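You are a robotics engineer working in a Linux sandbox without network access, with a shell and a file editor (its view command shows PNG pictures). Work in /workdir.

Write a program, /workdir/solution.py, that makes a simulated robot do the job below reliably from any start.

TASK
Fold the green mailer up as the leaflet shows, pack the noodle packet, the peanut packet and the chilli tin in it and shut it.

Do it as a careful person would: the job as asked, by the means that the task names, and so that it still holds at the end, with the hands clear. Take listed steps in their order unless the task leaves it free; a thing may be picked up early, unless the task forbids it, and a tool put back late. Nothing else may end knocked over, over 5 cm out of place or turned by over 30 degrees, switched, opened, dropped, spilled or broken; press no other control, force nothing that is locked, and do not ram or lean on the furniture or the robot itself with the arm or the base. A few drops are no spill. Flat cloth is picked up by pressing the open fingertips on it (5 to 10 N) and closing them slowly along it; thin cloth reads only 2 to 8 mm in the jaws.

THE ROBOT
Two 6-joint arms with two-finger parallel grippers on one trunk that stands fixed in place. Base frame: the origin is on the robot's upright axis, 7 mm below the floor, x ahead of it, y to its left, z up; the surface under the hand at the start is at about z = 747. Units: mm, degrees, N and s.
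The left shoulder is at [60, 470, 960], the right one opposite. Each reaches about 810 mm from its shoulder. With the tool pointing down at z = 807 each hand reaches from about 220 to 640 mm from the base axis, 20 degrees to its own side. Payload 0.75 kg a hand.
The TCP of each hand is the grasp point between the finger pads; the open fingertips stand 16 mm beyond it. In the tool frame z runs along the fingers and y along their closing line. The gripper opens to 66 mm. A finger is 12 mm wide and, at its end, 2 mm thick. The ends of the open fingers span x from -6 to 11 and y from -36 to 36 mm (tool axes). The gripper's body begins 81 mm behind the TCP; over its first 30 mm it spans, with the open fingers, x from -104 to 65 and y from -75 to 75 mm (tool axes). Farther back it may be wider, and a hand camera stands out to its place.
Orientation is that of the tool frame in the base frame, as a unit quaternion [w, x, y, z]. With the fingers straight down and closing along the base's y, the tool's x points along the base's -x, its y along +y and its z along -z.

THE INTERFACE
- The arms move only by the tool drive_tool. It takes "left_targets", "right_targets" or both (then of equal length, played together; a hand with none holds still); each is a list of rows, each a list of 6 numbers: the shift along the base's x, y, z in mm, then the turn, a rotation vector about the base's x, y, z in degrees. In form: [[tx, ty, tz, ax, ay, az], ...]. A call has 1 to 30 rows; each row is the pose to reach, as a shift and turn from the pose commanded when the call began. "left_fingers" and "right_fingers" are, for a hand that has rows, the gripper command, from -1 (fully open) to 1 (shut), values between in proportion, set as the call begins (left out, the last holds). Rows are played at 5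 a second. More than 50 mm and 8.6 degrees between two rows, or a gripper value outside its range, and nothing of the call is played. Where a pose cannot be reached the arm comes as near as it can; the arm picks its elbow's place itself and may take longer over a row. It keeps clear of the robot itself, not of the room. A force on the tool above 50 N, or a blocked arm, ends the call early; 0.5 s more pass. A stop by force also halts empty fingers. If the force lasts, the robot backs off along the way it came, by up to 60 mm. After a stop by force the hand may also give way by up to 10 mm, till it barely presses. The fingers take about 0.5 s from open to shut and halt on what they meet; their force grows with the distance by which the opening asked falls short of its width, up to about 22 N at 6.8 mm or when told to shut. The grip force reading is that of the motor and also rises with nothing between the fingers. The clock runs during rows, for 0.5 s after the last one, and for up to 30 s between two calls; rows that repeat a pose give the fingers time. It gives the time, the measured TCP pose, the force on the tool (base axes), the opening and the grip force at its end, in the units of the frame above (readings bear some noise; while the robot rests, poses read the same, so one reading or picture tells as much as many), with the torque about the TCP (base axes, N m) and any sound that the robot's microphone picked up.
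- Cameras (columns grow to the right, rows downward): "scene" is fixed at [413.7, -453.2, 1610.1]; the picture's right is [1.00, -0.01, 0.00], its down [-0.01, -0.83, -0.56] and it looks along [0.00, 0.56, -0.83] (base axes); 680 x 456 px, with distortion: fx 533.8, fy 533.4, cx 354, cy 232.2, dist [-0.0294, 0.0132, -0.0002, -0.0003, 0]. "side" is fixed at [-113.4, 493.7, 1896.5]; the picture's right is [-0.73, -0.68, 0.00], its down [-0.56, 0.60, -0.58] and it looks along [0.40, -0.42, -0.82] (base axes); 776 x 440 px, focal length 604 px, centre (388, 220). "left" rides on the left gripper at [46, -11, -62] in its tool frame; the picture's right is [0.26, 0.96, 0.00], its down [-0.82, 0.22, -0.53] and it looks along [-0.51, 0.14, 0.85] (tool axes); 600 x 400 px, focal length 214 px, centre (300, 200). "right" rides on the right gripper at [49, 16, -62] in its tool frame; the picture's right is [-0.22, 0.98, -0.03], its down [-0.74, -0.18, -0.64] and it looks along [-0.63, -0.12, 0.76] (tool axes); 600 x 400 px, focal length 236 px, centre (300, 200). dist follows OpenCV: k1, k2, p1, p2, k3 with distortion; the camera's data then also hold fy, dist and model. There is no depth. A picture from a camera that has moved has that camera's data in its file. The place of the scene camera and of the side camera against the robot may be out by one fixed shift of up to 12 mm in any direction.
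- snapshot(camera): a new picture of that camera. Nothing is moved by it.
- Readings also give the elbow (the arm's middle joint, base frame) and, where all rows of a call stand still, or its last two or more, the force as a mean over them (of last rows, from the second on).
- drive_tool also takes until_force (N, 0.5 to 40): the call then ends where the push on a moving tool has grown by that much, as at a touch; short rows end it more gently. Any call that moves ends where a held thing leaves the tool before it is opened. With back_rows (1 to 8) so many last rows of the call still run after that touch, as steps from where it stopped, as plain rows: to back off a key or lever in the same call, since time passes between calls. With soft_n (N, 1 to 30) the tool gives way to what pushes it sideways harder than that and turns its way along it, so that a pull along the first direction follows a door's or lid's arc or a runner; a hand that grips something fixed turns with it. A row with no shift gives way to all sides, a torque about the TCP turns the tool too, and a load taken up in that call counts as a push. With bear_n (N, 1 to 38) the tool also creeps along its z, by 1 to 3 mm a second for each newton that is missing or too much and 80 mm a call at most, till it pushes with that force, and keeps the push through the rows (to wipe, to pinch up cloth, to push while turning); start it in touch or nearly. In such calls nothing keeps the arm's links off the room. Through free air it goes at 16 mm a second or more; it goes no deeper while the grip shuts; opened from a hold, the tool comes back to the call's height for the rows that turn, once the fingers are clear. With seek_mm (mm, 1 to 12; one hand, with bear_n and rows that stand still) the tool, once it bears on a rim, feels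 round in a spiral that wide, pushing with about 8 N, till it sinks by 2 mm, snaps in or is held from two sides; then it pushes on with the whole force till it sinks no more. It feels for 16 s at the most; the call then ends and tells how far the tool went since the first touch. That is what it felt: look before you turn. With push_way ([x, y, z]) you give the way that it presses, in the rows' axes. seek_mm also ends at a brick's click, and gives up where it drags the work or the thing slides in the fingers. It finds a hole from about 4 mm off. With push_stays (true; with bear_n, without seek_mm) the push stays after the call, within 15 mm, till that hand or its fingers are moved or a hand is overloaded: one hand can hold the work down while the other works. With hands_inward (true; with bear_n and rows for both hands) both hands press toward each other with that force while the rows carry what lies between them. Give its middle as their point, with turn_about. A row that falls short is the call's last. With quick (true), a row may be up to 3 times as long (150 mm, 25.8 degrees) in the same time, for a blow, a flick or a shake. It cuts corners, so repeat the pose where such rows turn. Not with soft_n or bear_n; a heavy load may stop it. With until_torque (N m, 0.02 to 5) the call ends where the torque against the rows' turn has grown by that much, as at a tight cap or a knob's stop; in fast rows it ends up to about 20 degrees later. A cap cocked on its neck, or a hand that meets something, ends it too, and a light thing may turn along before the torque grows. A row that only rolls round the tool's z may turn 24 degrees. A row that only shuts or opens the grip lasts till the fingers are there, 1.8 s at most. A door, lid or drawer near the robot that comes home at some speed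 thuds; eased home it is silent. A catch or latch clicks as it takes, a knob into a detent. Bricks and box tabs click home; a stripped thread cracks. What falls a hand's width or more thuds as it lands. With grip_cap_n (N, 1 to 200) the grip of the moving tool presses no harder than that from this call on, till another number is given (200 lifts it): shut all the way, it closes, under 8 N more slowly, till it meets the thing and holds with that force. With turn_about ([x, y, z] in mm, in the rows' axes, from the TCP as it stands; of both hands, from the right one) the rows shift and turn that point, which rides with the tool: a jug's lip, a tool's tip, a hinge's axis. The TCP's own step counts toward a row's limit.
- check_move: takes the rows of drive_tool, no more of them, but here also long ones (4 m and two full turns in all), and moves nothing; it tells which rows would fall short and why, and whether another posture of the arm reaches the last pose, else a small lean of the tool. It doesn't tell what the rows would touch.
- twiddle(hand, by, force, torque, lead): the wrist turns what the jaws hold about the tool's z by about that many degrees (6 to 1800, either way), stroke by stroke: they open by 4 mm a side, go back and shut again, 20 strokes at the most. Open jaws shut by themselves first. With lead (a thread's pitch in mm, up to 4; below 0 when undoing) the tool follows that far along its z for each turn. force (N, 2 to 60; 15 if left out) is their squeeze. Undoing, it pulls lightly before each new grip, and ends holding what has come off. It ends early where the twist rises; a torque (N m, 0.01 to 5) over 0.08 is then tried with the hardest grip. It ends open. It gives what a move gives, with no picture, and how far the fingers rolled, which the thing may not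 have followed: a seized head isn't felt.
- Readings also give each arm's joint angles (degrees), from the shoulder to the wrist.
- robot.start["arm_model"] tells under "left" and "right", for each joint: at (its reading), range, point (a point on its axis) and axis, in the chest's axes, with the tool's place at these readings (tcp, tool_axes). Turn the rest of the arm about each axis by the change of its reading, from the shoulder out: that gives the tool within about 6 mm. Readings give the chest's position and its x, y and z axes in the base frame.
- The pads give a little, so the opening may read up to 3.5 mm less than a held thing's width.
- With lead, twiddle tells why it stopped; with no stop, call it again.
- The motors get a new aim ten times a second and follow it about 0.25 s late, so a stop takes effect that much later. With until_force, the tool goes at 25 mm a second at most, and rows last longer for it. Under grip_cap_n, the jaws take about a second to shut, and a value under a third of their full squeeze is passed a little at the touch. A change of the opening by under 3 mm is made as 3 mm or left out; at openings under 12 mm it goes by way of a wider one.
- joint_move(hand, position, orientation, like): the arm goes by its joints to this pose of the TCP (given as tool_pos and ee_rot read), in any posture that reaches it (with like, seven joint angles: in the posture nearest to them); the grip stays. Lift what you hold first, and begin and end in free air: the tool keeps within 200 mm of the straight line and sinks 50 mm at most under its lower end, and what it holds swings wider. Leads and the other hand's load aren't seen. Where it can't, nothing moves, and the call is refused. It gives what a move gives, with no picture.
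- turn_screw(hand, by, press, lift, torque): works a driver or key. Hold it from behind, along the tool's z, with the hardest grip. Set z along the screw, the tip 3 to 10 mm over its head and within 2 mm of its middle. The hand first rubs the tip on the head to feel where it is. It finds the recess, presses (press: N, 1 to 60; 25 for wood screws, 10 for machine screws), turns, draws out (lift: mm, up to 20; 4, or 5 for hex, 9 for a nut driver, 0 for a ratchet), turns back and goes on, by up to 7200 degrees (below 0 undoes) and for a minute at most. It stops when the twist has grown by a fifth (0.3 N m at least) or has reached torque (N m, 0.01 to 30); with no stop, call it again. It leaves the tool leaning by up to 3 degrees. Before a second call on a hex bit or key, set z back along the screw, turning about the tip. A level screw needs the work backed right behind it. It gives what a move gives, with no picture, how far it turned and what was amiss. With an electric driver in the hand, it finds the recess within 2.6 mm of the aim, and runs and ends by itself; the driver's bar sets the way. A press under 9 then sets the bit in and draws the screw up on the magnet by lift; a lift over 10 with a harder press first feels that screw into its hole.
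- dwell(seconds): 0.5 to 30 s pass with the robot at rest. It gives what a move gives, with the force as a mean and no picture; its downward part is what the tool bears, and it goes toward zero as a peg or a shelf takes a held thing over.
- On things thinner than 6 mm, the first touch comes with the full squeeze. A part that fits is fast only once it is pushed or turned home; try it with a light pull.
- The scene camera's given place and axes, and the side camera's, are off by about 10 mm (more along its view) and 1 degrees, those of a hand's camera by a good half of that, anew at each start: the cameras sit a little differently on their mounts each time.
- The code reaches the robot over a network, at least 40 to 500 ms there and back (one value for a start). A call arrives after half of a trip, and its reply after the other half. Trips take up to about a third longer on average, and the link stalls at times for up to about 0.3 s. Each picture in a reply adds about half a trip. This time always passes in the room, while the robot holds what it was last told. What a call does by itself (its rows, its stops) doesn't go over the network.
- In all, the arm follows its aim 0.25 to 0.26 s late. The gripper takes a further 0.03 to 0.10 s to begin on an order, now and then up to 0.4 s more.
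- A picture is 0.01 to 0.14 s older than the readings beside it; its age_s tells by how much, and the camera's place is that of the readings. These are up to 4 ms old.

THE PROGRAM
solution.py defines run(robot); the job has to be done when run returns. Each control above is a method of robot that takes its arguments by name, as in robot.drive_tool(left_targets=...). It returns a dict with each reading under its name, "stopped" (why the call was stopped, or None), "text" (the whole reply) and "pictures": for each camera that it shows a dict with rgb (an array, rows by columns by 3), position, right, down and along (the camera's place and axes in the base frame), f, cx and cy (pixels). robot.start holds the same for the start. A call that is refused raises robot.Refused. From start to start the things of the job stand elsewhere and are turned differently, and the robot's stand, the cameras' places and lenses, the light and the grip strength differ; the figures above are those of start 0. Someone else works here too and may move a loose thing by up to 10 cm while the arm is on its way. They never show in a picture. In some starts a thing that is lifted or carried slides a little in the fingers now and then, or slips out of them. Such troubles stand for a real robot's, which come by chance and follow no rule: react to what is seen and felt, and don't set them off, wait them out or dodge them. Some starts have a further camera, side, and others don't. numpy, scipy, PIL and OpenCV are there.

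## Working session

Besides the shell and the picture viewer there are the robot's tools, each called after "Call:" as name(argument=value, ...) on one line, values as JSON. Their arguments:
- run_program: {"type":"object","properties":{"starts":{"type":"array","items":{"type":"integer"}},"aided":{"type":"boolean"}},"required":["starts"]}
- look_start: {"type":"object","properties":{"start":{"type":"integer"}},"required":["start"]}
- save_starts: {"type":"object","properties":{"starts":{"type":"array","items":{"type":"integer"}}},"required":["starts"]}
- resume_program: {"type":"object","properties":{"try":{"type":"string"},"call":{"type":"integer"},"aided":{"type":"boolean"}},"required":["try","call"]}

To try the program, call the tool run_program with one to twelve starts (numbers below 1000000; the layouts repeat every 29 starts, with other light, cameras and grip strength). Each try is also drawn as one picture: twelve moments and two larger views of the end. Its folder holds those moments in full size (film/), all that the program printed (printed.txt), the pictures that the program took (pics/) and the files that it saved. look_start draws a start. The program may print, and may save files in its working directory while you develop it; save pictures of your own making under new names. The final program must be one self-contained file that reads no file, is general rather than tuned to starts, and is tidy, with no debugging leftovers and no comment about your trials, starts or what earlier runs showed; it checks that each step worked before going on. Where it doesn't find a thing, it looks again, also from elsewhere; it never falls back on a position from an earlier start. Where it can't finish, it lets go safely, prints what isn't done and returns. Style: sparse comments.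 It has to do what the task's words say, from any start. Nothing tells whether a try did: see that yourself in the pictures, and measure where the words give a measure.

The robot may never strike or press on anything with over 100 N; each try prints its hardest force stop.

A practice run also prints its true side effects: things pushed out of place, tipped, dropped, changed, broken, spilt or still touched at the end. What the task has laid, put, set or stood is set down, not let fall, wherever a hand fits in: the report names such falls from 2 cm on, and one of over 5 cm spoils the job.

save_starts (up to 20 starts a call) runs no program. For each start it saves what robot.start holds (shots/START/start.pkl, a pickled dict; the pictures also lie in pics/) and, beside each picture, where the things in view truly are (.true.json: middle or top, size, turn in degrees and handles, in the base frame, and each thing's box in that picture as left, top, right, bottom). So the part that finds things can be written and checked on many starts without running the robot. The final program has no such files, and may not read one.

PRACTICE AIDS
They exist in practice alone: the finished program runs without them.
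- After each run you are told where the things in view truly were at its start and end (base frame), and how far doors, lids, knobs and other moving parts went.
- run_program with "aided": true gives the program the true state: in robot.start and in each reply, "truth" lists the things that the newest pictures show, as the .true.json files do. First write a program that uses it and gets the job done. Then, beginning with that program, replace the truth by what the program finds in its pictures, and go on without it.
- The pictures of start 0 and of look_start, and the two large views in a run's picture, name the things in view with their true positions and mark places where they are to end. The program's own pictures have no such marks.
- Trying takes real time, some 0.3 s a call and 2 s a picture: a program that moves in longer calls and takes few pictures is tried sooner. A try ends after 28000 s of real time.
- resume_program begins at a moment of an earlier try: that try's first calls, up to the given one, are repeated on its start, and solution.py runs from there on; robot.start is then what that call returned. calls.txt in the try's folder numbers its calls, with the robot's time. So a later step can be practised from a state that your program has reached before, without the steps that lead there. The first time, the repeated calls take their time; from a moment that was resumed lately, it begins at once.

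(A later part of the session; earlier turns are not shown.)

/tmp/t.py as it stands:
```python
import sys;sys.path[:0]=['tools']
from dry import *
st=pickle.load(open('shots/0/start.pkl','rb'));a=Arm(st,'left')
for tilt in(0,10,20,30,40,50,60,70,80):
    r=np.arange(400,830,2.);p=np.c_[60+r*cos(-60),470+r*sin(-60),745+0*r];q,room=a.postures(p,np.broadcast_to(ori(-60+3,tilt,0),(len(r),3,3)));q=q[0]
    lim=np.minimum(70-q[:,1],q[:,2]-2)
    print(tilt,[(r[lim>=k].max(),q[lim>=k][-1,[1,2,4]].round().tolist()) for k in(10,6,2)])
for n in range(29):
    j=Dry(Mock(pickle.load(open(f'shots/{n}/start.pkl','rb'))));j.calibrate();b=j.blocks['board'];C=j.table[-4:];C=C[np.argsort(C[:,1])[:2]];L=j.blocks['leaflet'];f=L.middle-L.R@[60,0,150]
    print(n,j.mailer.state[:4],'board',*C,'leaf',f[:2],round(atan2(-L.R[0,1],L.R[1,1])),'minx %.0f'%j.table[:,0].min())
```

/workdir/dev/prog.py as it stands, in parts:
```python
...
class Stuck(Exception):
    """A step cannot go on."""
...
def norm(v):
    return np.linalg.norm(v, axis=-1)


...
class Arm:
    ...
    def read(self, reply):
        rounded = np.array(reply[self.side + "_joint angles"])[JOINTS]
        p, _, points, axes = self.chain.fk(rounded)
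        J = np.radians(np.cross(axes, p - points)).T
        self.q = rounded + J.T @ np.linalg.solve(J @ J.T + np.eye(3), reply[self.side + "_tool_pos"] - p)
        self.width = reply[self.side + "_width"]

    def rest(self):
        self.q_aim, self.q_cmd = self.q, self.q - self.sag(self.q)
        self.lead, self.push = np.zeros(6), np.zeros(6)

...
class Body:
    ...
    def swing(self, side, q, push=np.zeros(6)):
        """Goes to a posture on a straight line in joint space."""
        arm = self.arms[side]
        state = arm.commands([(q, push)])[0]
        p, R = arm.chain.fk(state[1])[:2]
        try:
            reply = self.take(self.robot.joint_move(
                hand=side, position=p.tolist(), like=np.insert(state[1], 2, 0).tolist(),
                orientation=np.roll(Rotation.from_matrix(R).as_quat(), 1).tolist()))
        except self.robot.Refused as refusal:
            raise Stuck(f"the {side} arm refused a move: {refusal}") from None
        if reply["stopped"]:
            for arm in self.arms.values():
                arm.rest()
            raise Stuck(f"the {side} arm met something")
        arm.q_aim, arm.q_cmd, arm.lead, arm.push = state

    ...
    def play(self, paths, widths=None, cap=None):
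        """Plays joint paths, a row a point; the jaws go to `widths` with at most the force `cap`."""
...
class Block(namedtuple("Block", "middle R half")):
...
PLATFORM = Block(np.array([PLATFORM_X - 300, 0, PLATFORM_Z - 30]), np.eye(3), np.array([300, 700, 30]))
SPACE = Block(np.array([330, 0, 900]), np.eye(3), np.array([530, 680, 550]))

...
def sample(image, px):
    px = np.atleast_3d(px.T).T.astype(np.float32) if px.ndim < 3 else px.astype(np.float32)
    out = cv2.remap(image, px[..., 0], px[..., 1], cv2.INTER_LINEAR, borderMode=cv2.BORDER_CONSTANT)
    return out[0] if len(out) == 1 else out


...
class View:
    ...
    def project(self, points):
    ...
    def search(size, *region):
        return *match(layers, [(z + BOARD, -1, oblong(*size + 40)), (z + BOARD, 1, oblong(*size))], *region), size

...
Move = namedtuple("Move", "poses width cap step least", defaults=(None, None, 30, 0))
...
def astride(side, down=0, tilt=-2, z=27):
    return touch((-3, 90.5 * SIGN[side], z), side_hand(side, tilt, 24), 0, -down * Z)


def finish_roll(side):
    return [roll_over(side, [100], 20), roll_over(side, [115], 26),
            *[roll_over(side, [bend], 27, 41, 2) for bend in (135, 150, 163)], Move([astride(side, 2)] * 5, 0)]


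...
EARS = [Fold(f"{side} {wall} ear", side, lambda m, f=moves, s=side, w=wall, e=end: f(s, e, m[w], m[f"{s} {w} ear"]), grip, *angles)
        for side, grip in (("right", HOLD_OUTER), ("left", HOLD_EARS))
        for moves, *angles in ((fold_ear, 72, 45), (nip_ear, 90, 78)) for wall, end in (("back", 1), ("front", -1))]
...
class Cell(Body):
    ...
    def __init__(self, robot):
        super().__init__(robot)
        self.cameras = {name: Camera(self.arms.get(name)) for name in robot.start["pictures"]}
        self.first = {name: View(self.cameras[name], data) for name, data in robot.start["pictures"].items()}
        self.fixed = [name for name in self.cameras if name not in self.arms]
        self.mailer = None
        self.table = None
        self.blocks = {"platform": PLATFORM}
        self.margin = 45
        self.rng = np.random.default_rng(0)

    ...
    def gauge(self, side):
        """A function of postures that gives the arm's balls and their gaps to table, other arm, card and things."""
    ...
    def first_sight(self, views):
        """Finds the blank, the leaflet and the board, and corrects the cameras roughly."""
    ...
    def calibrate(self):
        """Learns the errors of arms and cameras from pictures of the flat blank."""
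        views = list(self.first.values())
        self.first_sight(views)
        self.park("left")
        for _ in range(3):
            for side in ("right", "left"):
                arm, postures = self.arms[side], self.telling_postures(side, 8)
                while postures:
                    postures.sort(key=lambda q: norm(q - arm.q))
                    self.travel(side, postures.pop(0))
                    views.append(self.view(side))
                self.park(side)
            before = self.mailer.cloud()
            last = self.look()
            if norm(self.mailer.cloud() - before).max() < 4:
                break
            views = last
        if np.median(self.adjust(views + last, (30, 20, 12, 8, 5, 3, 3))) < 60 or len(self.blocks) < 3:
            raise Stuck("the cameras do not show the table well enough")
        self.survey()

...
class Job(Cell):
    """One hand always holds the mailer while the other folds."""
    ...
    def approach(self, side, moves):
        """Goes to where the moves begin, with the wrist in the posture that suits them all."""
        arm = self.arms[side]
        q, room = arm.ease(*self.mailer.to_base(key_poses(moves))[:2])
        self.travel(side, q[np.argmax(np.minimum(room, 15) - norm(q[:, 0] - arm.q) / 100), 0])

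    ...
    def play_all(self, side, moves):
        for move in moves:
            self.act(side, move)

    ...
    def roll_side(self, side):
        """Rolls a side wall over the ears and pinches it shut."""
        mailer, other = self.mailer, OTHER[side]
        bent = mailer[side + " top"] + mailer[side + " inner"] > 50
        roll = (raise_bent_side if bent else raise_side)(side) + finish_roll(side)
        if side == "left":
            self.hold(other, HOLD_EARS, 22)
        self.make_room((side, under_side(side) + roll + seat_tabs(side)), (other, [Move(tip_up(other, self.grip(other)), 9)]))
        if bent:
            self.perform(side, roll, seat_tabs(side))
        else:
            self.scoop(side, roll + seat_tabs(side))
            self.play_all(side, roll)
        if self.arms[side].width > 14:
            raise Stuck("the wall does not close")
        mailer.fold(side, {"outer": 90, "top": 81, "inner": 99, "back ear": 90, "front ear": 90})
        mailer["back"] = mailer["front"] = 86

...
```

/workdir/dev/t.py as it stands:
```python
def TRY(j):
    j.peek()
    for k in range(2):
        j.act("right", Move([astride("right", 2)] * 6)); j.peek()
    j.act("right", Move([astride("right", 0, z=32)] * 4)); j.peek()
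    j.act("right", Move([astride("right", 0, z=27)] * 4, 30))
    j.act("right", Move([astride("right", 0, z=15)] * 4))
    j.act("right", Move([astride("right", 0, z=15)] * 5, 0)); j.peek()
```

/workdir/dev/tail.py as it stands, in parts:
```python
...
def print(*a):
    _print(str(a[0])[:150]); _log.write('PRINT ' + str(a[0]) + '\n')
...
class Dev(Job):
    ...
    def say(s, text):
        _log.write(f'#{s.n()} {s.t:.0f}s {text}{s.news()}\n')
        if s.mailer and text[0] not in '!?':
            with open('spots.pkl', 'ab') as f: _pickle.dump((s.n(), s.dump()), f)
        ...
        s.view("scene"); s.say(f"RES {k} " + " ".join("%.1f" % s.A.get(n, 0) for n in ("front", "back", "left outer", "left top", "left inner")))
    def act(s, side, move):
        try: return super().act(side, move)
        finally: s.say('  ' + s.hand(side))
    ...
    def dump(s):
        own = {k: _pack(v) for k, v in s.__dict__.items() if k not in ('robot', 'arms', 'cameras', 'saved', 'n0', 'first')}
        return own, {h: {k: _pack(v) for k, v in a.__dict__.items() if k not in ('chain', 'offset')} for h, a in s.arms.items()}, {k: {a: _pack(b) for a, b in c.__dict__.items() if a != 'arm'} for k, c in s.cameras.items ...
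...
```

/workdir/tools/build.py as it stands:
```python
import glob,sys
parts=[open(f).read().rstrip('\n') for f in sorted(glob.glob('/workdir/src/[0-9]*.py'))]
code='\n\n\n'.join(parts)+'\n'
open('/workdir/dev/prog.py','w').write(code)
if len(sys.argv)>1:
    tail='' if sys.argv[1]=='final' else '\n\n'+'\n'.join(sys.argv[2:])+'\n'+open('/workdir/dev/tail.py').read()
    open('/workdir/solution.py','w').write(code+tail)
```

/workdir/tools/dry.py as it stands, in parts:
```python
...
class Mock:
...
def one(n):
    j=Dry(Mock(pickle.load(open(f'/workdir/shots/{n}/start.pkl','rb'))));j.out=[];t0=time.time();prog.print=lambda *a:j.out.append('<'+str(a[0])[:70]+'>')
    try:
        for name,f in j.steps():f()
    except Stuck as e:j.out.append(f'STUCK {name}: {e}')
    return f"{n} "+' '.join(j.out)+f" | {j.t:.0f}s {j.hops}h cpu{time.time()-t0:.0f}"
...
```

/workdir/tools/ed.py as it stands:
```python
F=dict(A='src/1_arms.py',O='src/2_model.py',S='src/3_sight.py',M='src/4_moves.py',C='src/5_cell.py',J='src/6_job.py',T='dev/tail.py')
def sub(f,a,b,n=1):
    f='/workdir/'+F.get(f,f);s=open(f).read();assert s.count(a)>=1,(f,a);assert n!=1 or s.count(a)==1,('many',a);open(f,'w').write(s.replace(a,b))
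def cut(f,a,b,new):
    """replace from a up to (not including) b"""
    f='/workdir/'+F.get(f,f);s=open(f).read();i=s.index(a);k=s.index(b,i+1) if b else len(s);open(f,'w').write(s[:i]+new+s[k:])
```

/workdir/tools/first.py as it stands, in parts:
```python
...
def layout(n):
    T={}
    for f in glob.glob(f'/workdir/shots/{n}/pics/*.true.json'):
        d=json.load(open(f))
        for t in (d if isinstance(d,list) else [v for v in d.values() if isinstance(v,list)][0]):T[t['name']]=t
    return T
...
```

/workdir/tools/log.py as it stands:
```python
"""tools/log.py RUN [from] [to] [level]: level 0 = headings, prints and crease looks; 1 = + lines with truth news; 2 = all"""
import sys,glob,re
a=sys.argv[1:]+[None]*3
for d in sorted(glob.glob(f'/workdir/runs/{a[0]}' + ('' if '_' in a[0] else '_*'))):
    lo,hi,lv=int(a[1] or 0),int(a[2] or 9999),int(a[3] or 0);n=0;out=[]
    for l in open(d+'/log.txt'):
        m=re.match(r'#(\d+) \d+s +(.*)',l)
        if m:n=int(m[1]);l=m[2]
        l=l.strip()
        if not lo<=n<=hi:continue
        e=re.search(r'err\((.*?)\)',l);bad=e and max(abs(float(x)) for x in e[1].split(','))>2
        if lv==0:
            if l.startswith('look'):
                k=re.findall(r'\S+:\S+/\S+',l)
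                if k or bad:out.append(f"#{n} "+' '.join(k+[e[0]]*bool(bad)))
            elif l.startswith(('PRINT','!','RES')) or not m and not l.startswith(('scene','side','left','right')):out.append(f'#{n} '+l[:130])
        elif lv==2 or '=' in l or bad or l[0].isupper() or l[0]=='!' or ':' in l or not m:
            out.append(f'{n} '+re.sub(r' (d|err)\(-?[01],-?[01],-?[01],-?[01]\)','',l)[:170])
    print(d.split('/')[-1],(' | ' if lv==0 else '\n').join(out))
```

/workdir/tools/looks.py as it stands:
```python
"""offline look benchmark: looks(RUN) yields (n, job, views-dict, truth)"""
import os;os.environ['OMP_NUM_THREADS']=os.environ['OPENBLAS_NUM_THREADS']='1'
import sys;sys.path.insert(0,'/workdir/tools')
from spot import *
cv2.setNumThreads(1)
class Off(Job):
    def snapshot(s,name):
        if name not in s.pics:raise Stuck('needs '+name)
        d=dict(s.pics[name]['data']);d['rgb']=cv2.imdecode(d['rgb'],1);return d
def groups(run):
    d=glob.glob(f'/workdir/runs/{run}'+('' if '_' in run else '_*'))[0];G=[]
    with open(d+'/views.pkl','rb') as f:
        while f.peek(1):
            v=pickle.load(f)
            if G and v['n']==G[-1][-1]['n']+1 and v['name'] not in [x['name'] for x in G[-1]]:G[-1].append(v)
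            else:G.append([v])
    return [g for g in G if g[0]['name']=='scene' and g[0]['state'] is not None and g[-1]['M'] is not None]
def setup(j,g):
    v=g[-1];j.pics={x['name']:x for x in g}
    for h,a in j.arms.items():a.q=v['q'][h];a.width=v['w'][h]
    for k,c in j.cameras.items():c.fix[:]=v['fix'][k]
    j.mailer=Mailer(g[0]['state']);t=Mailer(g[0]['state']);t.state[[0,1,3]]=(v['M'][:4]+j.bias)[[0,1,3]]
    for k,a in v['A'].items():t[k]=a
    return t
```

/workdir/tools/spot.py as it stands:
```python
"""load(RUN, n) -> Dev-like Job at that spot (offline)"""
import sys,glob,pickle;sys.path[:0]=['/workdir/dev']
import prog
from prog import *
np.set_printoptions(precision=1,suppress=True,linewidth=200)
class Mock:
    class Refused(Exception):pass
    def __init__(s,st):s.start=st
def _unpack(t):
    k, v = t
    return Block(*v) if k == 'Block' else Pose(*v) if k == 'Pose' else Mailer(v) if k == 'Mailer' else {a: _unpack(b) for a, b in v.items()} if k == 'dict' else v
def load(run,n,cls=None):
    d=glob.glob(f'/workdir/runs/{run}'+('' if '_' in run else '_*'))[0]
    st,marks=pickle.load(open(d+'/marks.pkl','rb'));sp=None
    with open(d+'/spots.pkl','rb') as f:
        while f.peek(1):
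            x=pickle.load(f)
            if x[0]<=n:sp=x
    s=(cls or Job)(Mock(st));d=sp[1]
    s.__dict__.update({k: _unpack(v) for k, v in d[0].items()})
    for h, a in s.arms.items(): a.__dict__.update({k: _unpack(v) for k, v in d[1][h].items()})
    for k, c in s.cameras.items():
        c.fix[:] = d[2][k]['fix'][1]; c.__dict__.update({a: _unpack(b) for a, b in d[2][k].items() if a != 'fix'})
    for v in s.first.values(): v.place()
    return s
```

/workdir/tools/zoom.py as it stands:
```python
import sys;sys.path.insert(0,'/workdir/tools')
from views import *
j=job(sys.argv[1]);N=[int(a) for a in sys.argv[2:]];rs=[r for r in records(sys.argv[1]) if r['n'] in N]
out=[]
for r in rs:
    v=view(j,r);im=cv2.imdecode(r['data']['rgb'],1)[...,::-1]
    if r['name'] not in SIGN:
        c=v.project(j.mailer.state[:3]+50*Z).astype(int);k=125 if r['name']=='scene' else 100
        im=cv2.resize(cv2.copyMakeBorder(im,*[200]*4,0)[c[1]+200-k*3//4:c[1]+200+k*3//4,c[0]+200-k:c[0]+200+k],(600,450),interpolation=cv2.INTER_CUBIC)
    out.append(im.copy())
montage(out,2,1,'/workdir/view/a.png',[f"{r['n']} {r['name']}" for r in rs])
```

Call:
resume_program(try="127_start12", call=335, aided=true)

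```text
start 12: the program ran to its end; ended at 480 s after 5 calls; force stops 0; side effects: kit box left side is still touched; kit box left inner is still touched; picture: runs/128_start12/film.png
truly, at the start (base frame, mm): green mailer middle [331.0, -129.0, 747.0], turned -90.0 degrees; noodle packet middle [297.0, 224.0, 764.0], turned 72.0 degrees; green mailer inside top [335.0, -129.0, 749.0], turned -90.0 degrees; peanut packet middle [385.0, 182.0, 763.0], turned -5.0 degrees; chilli tin middle [452.0, 210.0, 763.0], turned -78.0 degrees; green mailer front wall middle [243.0, -129.0, 747.0], turned to 0.0 degrees (shut 90.0, open 0.0); green mailer back wall middle [419.0, -128.0, 747.0], turned to -0.0 degrees (shut 90.0, open 0.0); small goods board middle [379.0, 206.0, 750.0], turned -99.0 degrees; green mailer left outer wall middle [330.0, -4.0, 747.0], turned to -0.0 degrees (shut 90.0, open 0.0); green mailer left front ear middle [244.0, -14.0, 747.0], turned to -0.0 degrees (shut 90.0, open 0.0); green mailer left back ear middle [417.0, -13.0, 747.0], turned to 0.0 degrees (shut 90.0, open 0.0); green mailer left wall top middle [330.0, 31.0, 747.0], turned to 0.0 degrees (shut 90.0, open 0.0); green mailer right outer wall middle [331.0, -254.0, 747.0], turned to -0.0 degrees (shut 90.0, open 0.0); green mailer right front ear middle [245.0, -244.0, 747.0], turned to -0.0 degrees (shut 90.0, open 0.0); green mailer right back ear middle [418.0, -243.0, 747.0], turned to 0.0 degrees (shut 90.0, open 0.0); green mailer left inner wall middle [330.0, 66.0, 747.0], turned to 0.0 degrees (shut 90.0, open 0.0)
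truly, at the end (base frame, mm): green mailer middle [376.0, -107.0, 747.0], turned -108.0 degrees; noodle packet middle [297.0, 224.0, 764.0], turned 72.0 degrees; green mailer inside top [380.0, -108.0, 749.0], turned -108.0 degrees; peanut packet middle [385.0, 182.0, 763.0], turned -5.0 degrees; chilli tin middle [452.0, 210.0, 763.0], turned -78.0 degrees; green mailer left inner wall middle [402.0, -25.0, 781.0], turned to 100.1 degrees (shut 90.0, open 0.0); green mailer left outer wall middle [404.0, -19.0, 779.0], turned to 90.4 degrees (shut 90.0, open 0.0); green mailer left wall top middle [403.0, -22.0, 811.0], turned to 80.3 degrees (shut 90.0, open 0.0); green mailer left front ear middle [372.0, -12.0, 779.0], turned to 90.0 degrees (shut 90.0, open 0.0); green mailer front wall middle [321.0, -89.0, 779.0], turned to 87.3 degrees (shut 90.0, open 0.0); green mailer left lid wing middle [468.0, -26.0, 866.0], turned to 0.0 degrees (shut 90.0, open 0.0); green mailer back wall middle [431.0, -125.0, 779.0], turned to 87.1 degrees (shut 90.0, open 0.0); green mailer lid middle [435.0, -126.0, 865.0], turned to -0.3 degrees (shut 90.0, open 0.0); green mailer tuck flap middle [440.0, -128.0, 948.0], turned to 0.0 degrees (shut 90.0, open 0.0); green mailer right front ear middle [317.0, -183.0, 779.0], turned to 88.8 degrees (shut 90.0, open 0.0); green mailer right back ear middle [379.0, -203.0, 779.0], turned to 88.6 degrees (shut 90.0, open 0.0)
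truly, parts that move: green mailer front wall turns from 90 (shut) to 0 (open) degrees: 0 at the start, 0 to 155.9 on the way, 87.3 at the end; green mailer back wall turns from 90 (shut) to 0 (open) degrees: -0 at the start, -0 to 87.2 on the way, 87.1 at the end; green mailer left outer wall turns from 90 (shut) to 0 (open) degrees: -0 at the start, -0.1 to 90.6 on the way, 90.4 at the end; green mailer left front ear turns from 90 (shut) to 0 (open) degrees: -0 at the start, -55.7 to 172 on the way, 90 at the end; green mailer left back ear turns from 90 (shut) to 0 (open) degrees: 0 at the start, -9.3 to 172 on the way, 90 at the end; green mailer left wall top turns from 90 (shut) to 0 (open) degrees: 0 at the start, 0 to 94.2 on the way, 80.3 at the end; green mailer right outer wall turns from 90 (shut) to 0 (open) degrees: -0 at the start, -0 to 90.5 on the way, 51.3 at the end; green mailer right front ear turns from 90 (shut) to 0 (open) degrees: -0 at the start, -55.7 to 172 on the way, 88.8 at the end
STUCK step 5: the right hand was held off its way
marks 0:0 1:48 2:97 3:145 4:272 5:335 sim 480 real 7
```

```bash
cd /workdir && python3 tools/log.py 128 0 900 2 | cut -c1-120; python3 tools/zoom.py 128 336 337 338 339
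```

```text
128_start12 335 STEP 5 locking the right side
339 PEEK front:87 back:87 Ltop:80 Rtop:97 back=87 Ltop=80
340 r(131,-138,292) e(134,-48,265) L(-870,-887,-207) w66
340 PRINT STUCK step 5: the right hand was held off its way
340 PRINT marks 0:0 1:48 2:97 3:145 4:272 5:335 sim 480 real 7
```

View /workdir/view/a.png

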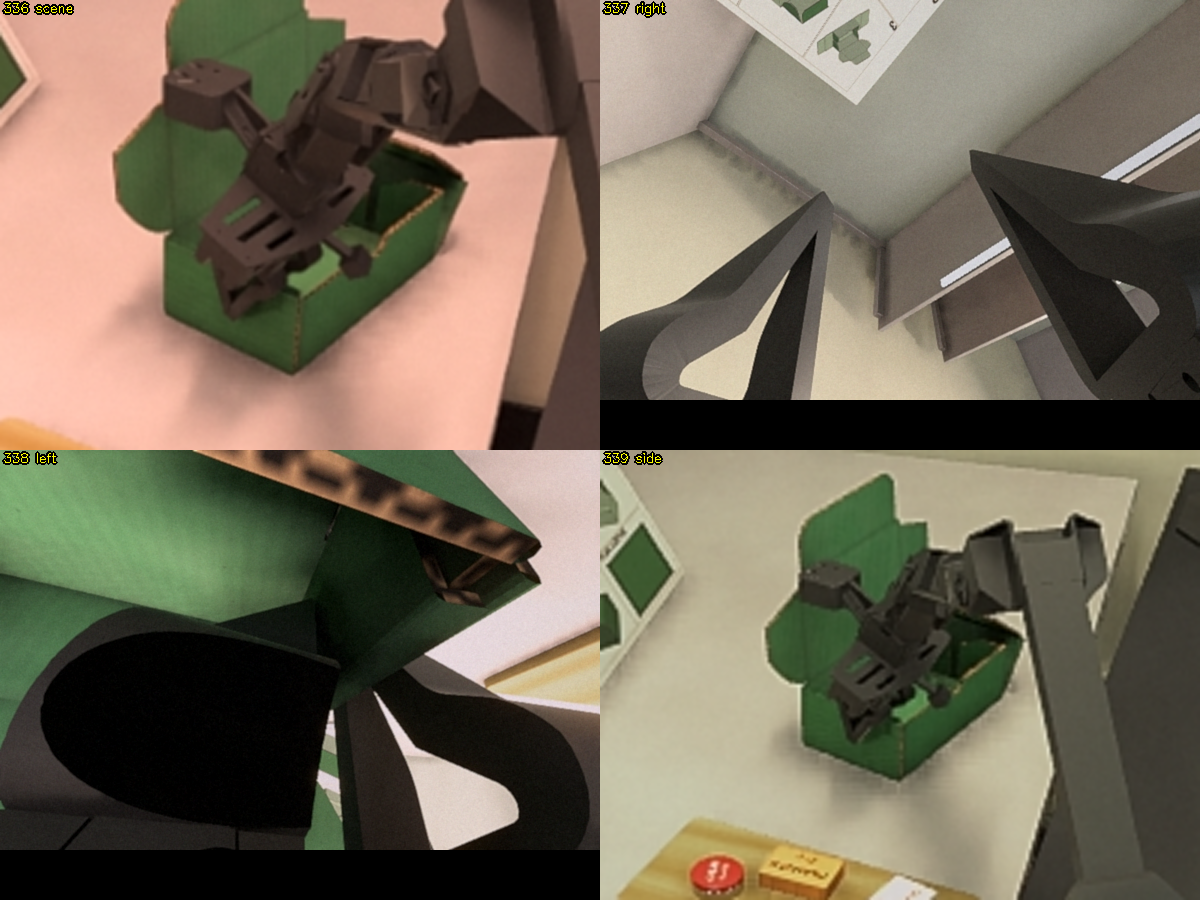

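```bash
cd /workdir && cat > tools/call.py <<'E'
import sys,glob,re
d=glob.glob(f'/workdir/runs/{sys.argv[1]}'+('' if '_' in sys.argv[1] else '_*'))[0]
for n in sys.argv[2:]:
    t=int(re.search(rf'#{n} (\d+)s',open(d+'/log.txt').read())[1])
    print(n,t,[l.strip() for l in open(d+'/calls.txt') if abs(float(l.split()[1])-t)<1])
E
python3 tools/call.py 127 240 246 272 313 334 335; python3 - <<'E'
import sys;sys.path.insert(0,'/workdir/tools')
from spot import *
class D(Job):
    def swing(s,side,q,push=np.zeros(6)):
        a=s.arms[side];Q=np.linspace(a.q,q,30);m,g=s.gauge(side)(Q)
        print('hop',a.q,'->',q,'gaps',g.min((0,1)),'ball',g.min(0).argmin(0),'at',g.min(1).argmin(0));a.q=q;a.rest()
for n in (240,261):
    j=load('127',n,D);m=j.mailer
    j.approach('left',EARS[7].moves(m));print()
E
```

```text
240 351 ['237 350.9 s joint_move', '238 350.9 s snapshot', '239 351.1 s snapshot', '240 351.3 s snapshot']
246 356 ['243 355.6 s drive_tool']
272 382 ['262 381.6 s joint_move', '263 381.7 s snapshot', '264 381.9 s snapshot', '265 382.1 s snapshot']
313 438 ['304 437.6 s drive_tool', '305 437.6 s snapshot', '306 437.8 s snapshot']
334 468 ['326 467.1 s drive_tool', '327 468.3 s drive_tool']
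335 470 ['328 470.1 s drive_tool']
hop [ 92.   44.9  44.  131.7 -69.5 -17.6] -> [ 72.3  45.1  75.8  48.9 -58.7  -5. ] gaps [149.1 101.9  68.8 103.6 375.1 216.9] ball [29 37 38 36  0 43] at [29 21  0 29 29 29]
hop [ 72.3  45.1  75.8  48.9 -58.7  -5. ] -> [ 52.8  45.1 107.7 -33.9 -47.7   7.7] gaps [-24.6  99.6  27.5  62.  308.4  41.6] ball [37 10  0 20 29 35] at [29 18 26 29 27 29]

hop [ 95.1  36.1  66.  111.  -69.5  64.2] -> [ 74.   40.5  87.   38.6 -58.5  35.9] gaps [131.8 123.2  68.8  90.9 404.6 204.7] ball [29  0 38 36  0 43] at [29 16  0 29 29 29]
hop [ 74.   40.5  87.   38.6 -58.5  35.9] -> [ 52.8  45.1 107.7 -33.9 -47.7   7.5] gaps [-24.6 112.6  25.6  61.9 309.3  41.6] ball [37 10  0 20 29 35] at [29 18 26 29 29 29]
```

```bash
cd /workdir && python3 - <<'E'
import sys;sys.path.insert(0,'/workdir/tools')
from ed import *
sub('O',"SPACE = Block(","MAST = Block(np.array([-100, 0, 1300]), np.eye(3), np.array([190, 150, 500]))\nSPACE = Block(")
sub('C','self.blocks = {"platform": PLATFORM}','self.blocks = {"platform": PLATFORM, "mast": MAST}')
sub('C',' or len(self.blocks) < 3:',' or not {"leaflet", "board"} <= set(self.blocks):')
sub('A','''        except self.robot.Refused as refusal:
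            raise Stuck(f"the {side} arm refused a move: {refusal}") from None
''','''        except self.robot.Refused:
            return self.play({side: [(k, push) for k in np.linspace(arm.q_aim, q, int(norm(q - arm.q_aim) / 4) + 2)]})
''')
sub('T',"    def act(s, side, move):","""    def play(s, *a, **k):
        if _sys.exc_info()[0] is s.robot.Refused: s.n0 -= 1; s.say('! refused')
        return super().play(*a, **k)
    def act(s, side, move):""")
E
python3 tools/build.py dev "RESUME=('127',5,335)" "$(cat dev/t.py)"
```

```text
(no output)
```

Call:
resume_program(try="127_start12", call=328, aided=true)

```text
start 12: the program ran to its end; ended at 482 s after 26 calls; force stops 0; side effects: kit box right side is still touched; kit box right inner is still touched; kit box left side is still touched; kit box left inner is still touched; picture: runs/129_start12/film.png
truly, at the start (base frame, mm): green mailer middle [331.0, -129.0, 747.0], turned -90.0 degrees; noodle packet middle [297.0, 224.0, 764.0], turned 72.0 degrees; green mailer inside top [335.0, -129.0, 749.0], turned -90.0 degrees; peanut packet middle [385.0, 182.0, 763.0], turned -5.0 degrees; chilli tin middle [452.0, 210.0, 763.0], turned -78.0 degrees; green mailer front wall middle [243.0, -129.0, 747.0], turned to 0.0 degrees (shut 90.0, open 0.0); green mailer back wall middle [419.0, -128.0, 747.0], turned to -0.0 degrees (shut 90.0, open 0.0); small goods board middle [379.0, 206.0, 750.0], turned -99.0 degrees; green mailer left outer wall middle [330.0, -4.0, 747.0], turned to -0.0 degrees (shut 90.0, open 0.0); green mailer left front ear middle [244.0, -14.0, 747.0], turned to -0.0 degrees (shut 90.0, open 0.0); green mailer left back ear middle [417.0, -13.0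, 747.0], turned to 0.0 degrees (shut 90.0, open 0.0); green mailer left wall top middle [330.0, 31.0, 747.0], turned to 0.0 degrees (shut 90.0, open 0.0); green mailer right outer wall middle [331.0, -254.0, 747.0], turned to -0.0 degrees (shut 90.0, open 0.0); green mailer right front ear middle [245.0, -244.0, 747.0], turned to -0.0 degrees (shut 90.0, open 0.0); green mailer right back ear middle [418.0, -243.0, 747.0], turned to 0.0 degrees (shut 90.0, open 0.0); green mailer left inner wall middle [330.0, 66.0, 747.0], turned to 0.0 degrees (shut 90.0, open 0.0)
truly, at the end (base frame, mm): green mailer middle [376.0, -107.0, 747.0], turned -108.0 degrees; noodle packet middle [297.0, 224.0, 764.0], turned 72.0 degrees; green mailer inside top [380.0, -108.0, 749.0], turned -108.0 degrees; peanut packet middle [385.0, 182.0, 763.0], turned -5.0 degrees; chilli tin middle [452.0, 210.0, 763.0], turned -78.0 degrees; green mailer right outer wall middle [348.0, -196.0, 779.0], turned to 90.3 degrees (shut 90.0, open 0.0); green mailer right inner wall middle [350.0, -190.0, 782.0], turned to 109.5 degrees (shut 90.0, open 0.0); green mailer left inner wall middle [402.0, -24.0, 781.0], turned to 100.2 degrees (shut 90.0, open 0.0); green mailer left outer wall middle [404.0, -18.0, 779.0], turned to 90.3 degrees (shut 90.0, open 0.0); green mailer left wall top middle [403.0, -21.0, 811.0], turned to 80.2 degrees (shut 90.0, open 0.0); green mailer left front ear middle [372.0, -11.0, 779.0], turned to 89.8 degrees (shut 90.0, open 0.0); green mailer right front ear middle [318.0, -183.0, 779.0], turned to 89.8 degrees (shut 90.0, open 0.0); green mailer right wall top middle [349.0, -192.0, 812.0], turned to 70.6 degrees (shut 90.0, open 0.0); green mailer front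 wall middle [321.0, -89.0, 779.0], turned to 87.1 degrees (shut 90.0, open 0.0); green mailer left lid wing middle [468.0, -25.0, 866.0], turned to 0.0 degrees (shut 90.0, open 0.0); green mailer back wall middle [432.0, -124.0, 779.0], turned to 87.0 degrees (shut 90.0, open 0.0)
truly, parts that move: green mailer front wall turns from 90 (shut) to 0 (open) degrees: 0 at the start, 0 to 155.9 on the way, 87.1 at the end; green mailer back wall turns from 90 (shut) to 0 (open) degrees: -0 at the start, -0 to 87.2 on the way, 87 at the end; green mailer left outer wall turns from 90 (shut) to 0 (open) degrees: -0 at the start, -0.1 to 90.6 on the way, 90.3 at the end; green mailer left front ear turns from 90 (shut) to 0 (open) degrees: -0 at the start, -55.7 to 172 on the way, 89.8 at the end; green mailer left back ear turns from 90 (shut) to 0 (open) degrees: 0 at the start, -9.3 to 172 on the way, 89.8 at the end; green mailer left wall top turns from 90 (shut) to 0 (open) degrees: 0 at the start, 0 to 94.2 on the way, 80.2 at the end; green mailer right outer wall turns from 90 (shut) to 0 (open) degrees: -0 at the start, -0 to 90.5 on the way, 90.3 at the end; green mailer right front ear turns from 90 (shut) to 0 (open) degrees: -0 at the start, -55.7 to 172 on the way, 89.8 at the end
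marks 0:0 1:48 2:97 3:145 4:272 5:335 6:361 sim 481 real 27
```

```bash
cd /workdir && python3 tools/log.py 129 0 900 2 | cut -c1-120; python3 tools/zoom.py 129 336 337
```

```text
129_start12 335 STEP 5 locking the right side
339 PEEK front:87 back:87 Ltop:80 Rtop:96 back=87 Ltop=80 Rtop=96
340 r(-2,-86,28) e(1,5,1) L(-3,-5,2) w21 M=375,-107,748,-18,0 Rinner=68
344 PEEK front:87 back:87 Ltop:80 Rtop:94 Rtop=94
345 r(-2,-86,28) e(1,5,1) L(-2,-5,1) w20 Rtop=92 Rinner=71
349 PEEK front:87 back:87 Ltop:80 Rtop:91
350 r(-1,-90,34) e(2,1,2) L(1,3,-6) w8 Rtop=71 Rinner=109
354 PEEK front:87 back:87 Ltop:80 Rtop:71
355 r(-3,-91,27) e(0,-1,-0) L(-1,-2,1) w30
356 r(-3,-90,15) e(0,0,-0) L(0,-1,3) w30
357 r(-3,-91,15) e(0,0,-0) L(-1,-2,1) w8
361 PEEK front:87 back:87 Ltop:80 Rtop:71
361 PRINT marks 0:0 1:48 2:97 3:145 4:272 5:335 6:361 sim 481 real 27
```

View /workdir/view/a.png

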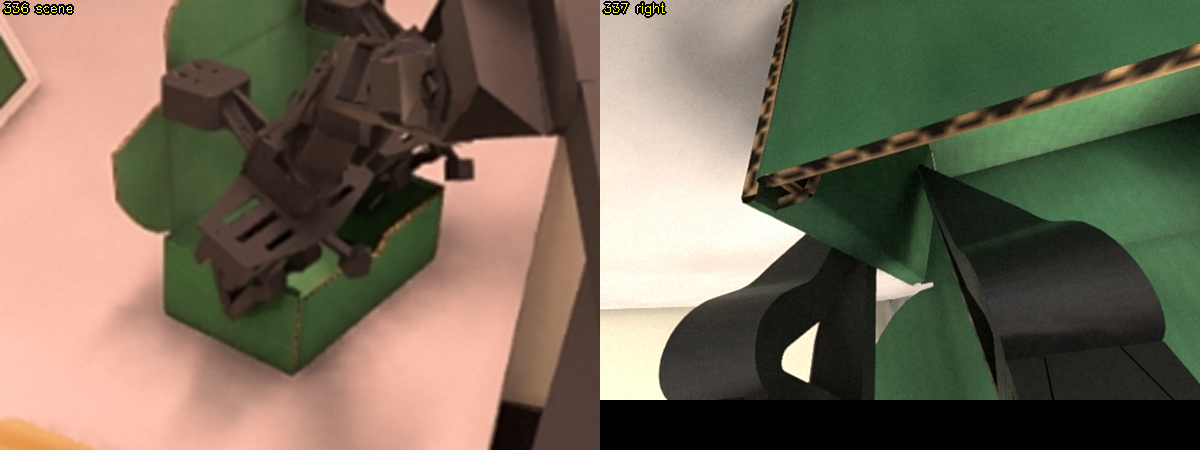

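```bash
cd /workdir && python3 - <<'E'
import sys;sys.path.insert(0,'/workdir/tools')
from ed import *
sub('M',''', Move([astride(side, 2)] * 5, 0)]
''',''']


def squeeze_side(side):
    """Pinches the rolled wall and draws it up a little, so that its foot rides over the floor."""
    return [Move([astride(side, z=20)] * 2, 23), Move([astride(side, z=z) for z in (20, 20, 20, 23, 26, 29, 29, 29)], 0)]
''')
sub('J','''        if self.arms[side].width > 14:
            raise''','''        for _ in range(3):
            if self.arms[side].width > 12:
                self.play_all(side, squeeze_side(side))
        if self.arms[side].width > 12:
            raise''')
E
python3 tools/build.py; cat > /tmp/g.py <<'E'
import sys,json;sys.path.insert(0,'/workdir/tools')
from looks import *
T=[];D={}
for n in range(40):
    j=Job(Mock(pickle.load(open(f'shots/{n}/start.pkl','rb'))));j.first_sight(list(j.first.values()))
    tr={}
    for f in glob.glob(f'shots/{n}/pics/*.true.json'):
        d=json.load(open(f))
        for t in (d if isinstance(d,list) else d['things']):
            if 'mailer' not in t['name']:tr[t['name'].split()[-1 if 'board' in t['name'] or 'tin' in t['name'] else 0]]=t
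    D[n]=({k:(c.fix.copy(),c.cast) for k,c in j.cameras.items()},j.mailer.state,tuple(j.blocks['board']),tr)
    b=j.blocks['board'];grid=np.stack(np.meshgrid(np.arange(-170,170,1.7),np.arange(85,-85,-1.7)),-1);P=np.insert(grid,2,17,2)@b.R.T+b.middle
    v=j.first['left'];T.append(sample(v.rgb,v.project(P))[...,::-1].astype(np.uint8).copy());cv2.putText(T[-1],str(n),(2,12),0,.45,(255,0,0))
pickle.dump(D,open('/tmp/goods.pkl','wb'))
cv2.imwrite('view/a.png',np.vstack([np.hstack(T[i:i+7]) for i in range(0,35,7)]))
for k in ('noodle','peanut','tin'):
    a=np.array([d[3][k]['centre']+d[3][k]['size']+[d[3][k]['tilt']] for d in D.values()]);print(k,a.min(0),a.max(0),'reach',norm(a[:,:2]-(60,470)).max())
print(np.sort([min(norm(np.subtract(d[3][a]['centre'],d[3][b]['centre'])) for a,b in(('noodle','peanut'),('noodle','tin'),('tin','peanut'))) for d in D.values()])[:12])
E
python3 /tmp/g.py
```

```text
noodle [272.   5. 747.  89.  39.  17.   0.] [583. 302. 765. 104.  45.  19.   0.] reach 601.9410270117829
peanut [333.  76. 746.  61.  41.  16.   0.] [579. 303. 764.  71.  48.  18.   0.] reach 614.3305299266837
tin [291.  34. 747.  44.  44.  16.   0.] [665. 262. 764.  52.  52.  18.   0.] reach 665.9557042326464
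[64.5 64.5 64.8 66.4 66.4 70.6 72.  72.2 72.6 77.6 77.7 78. ]
```

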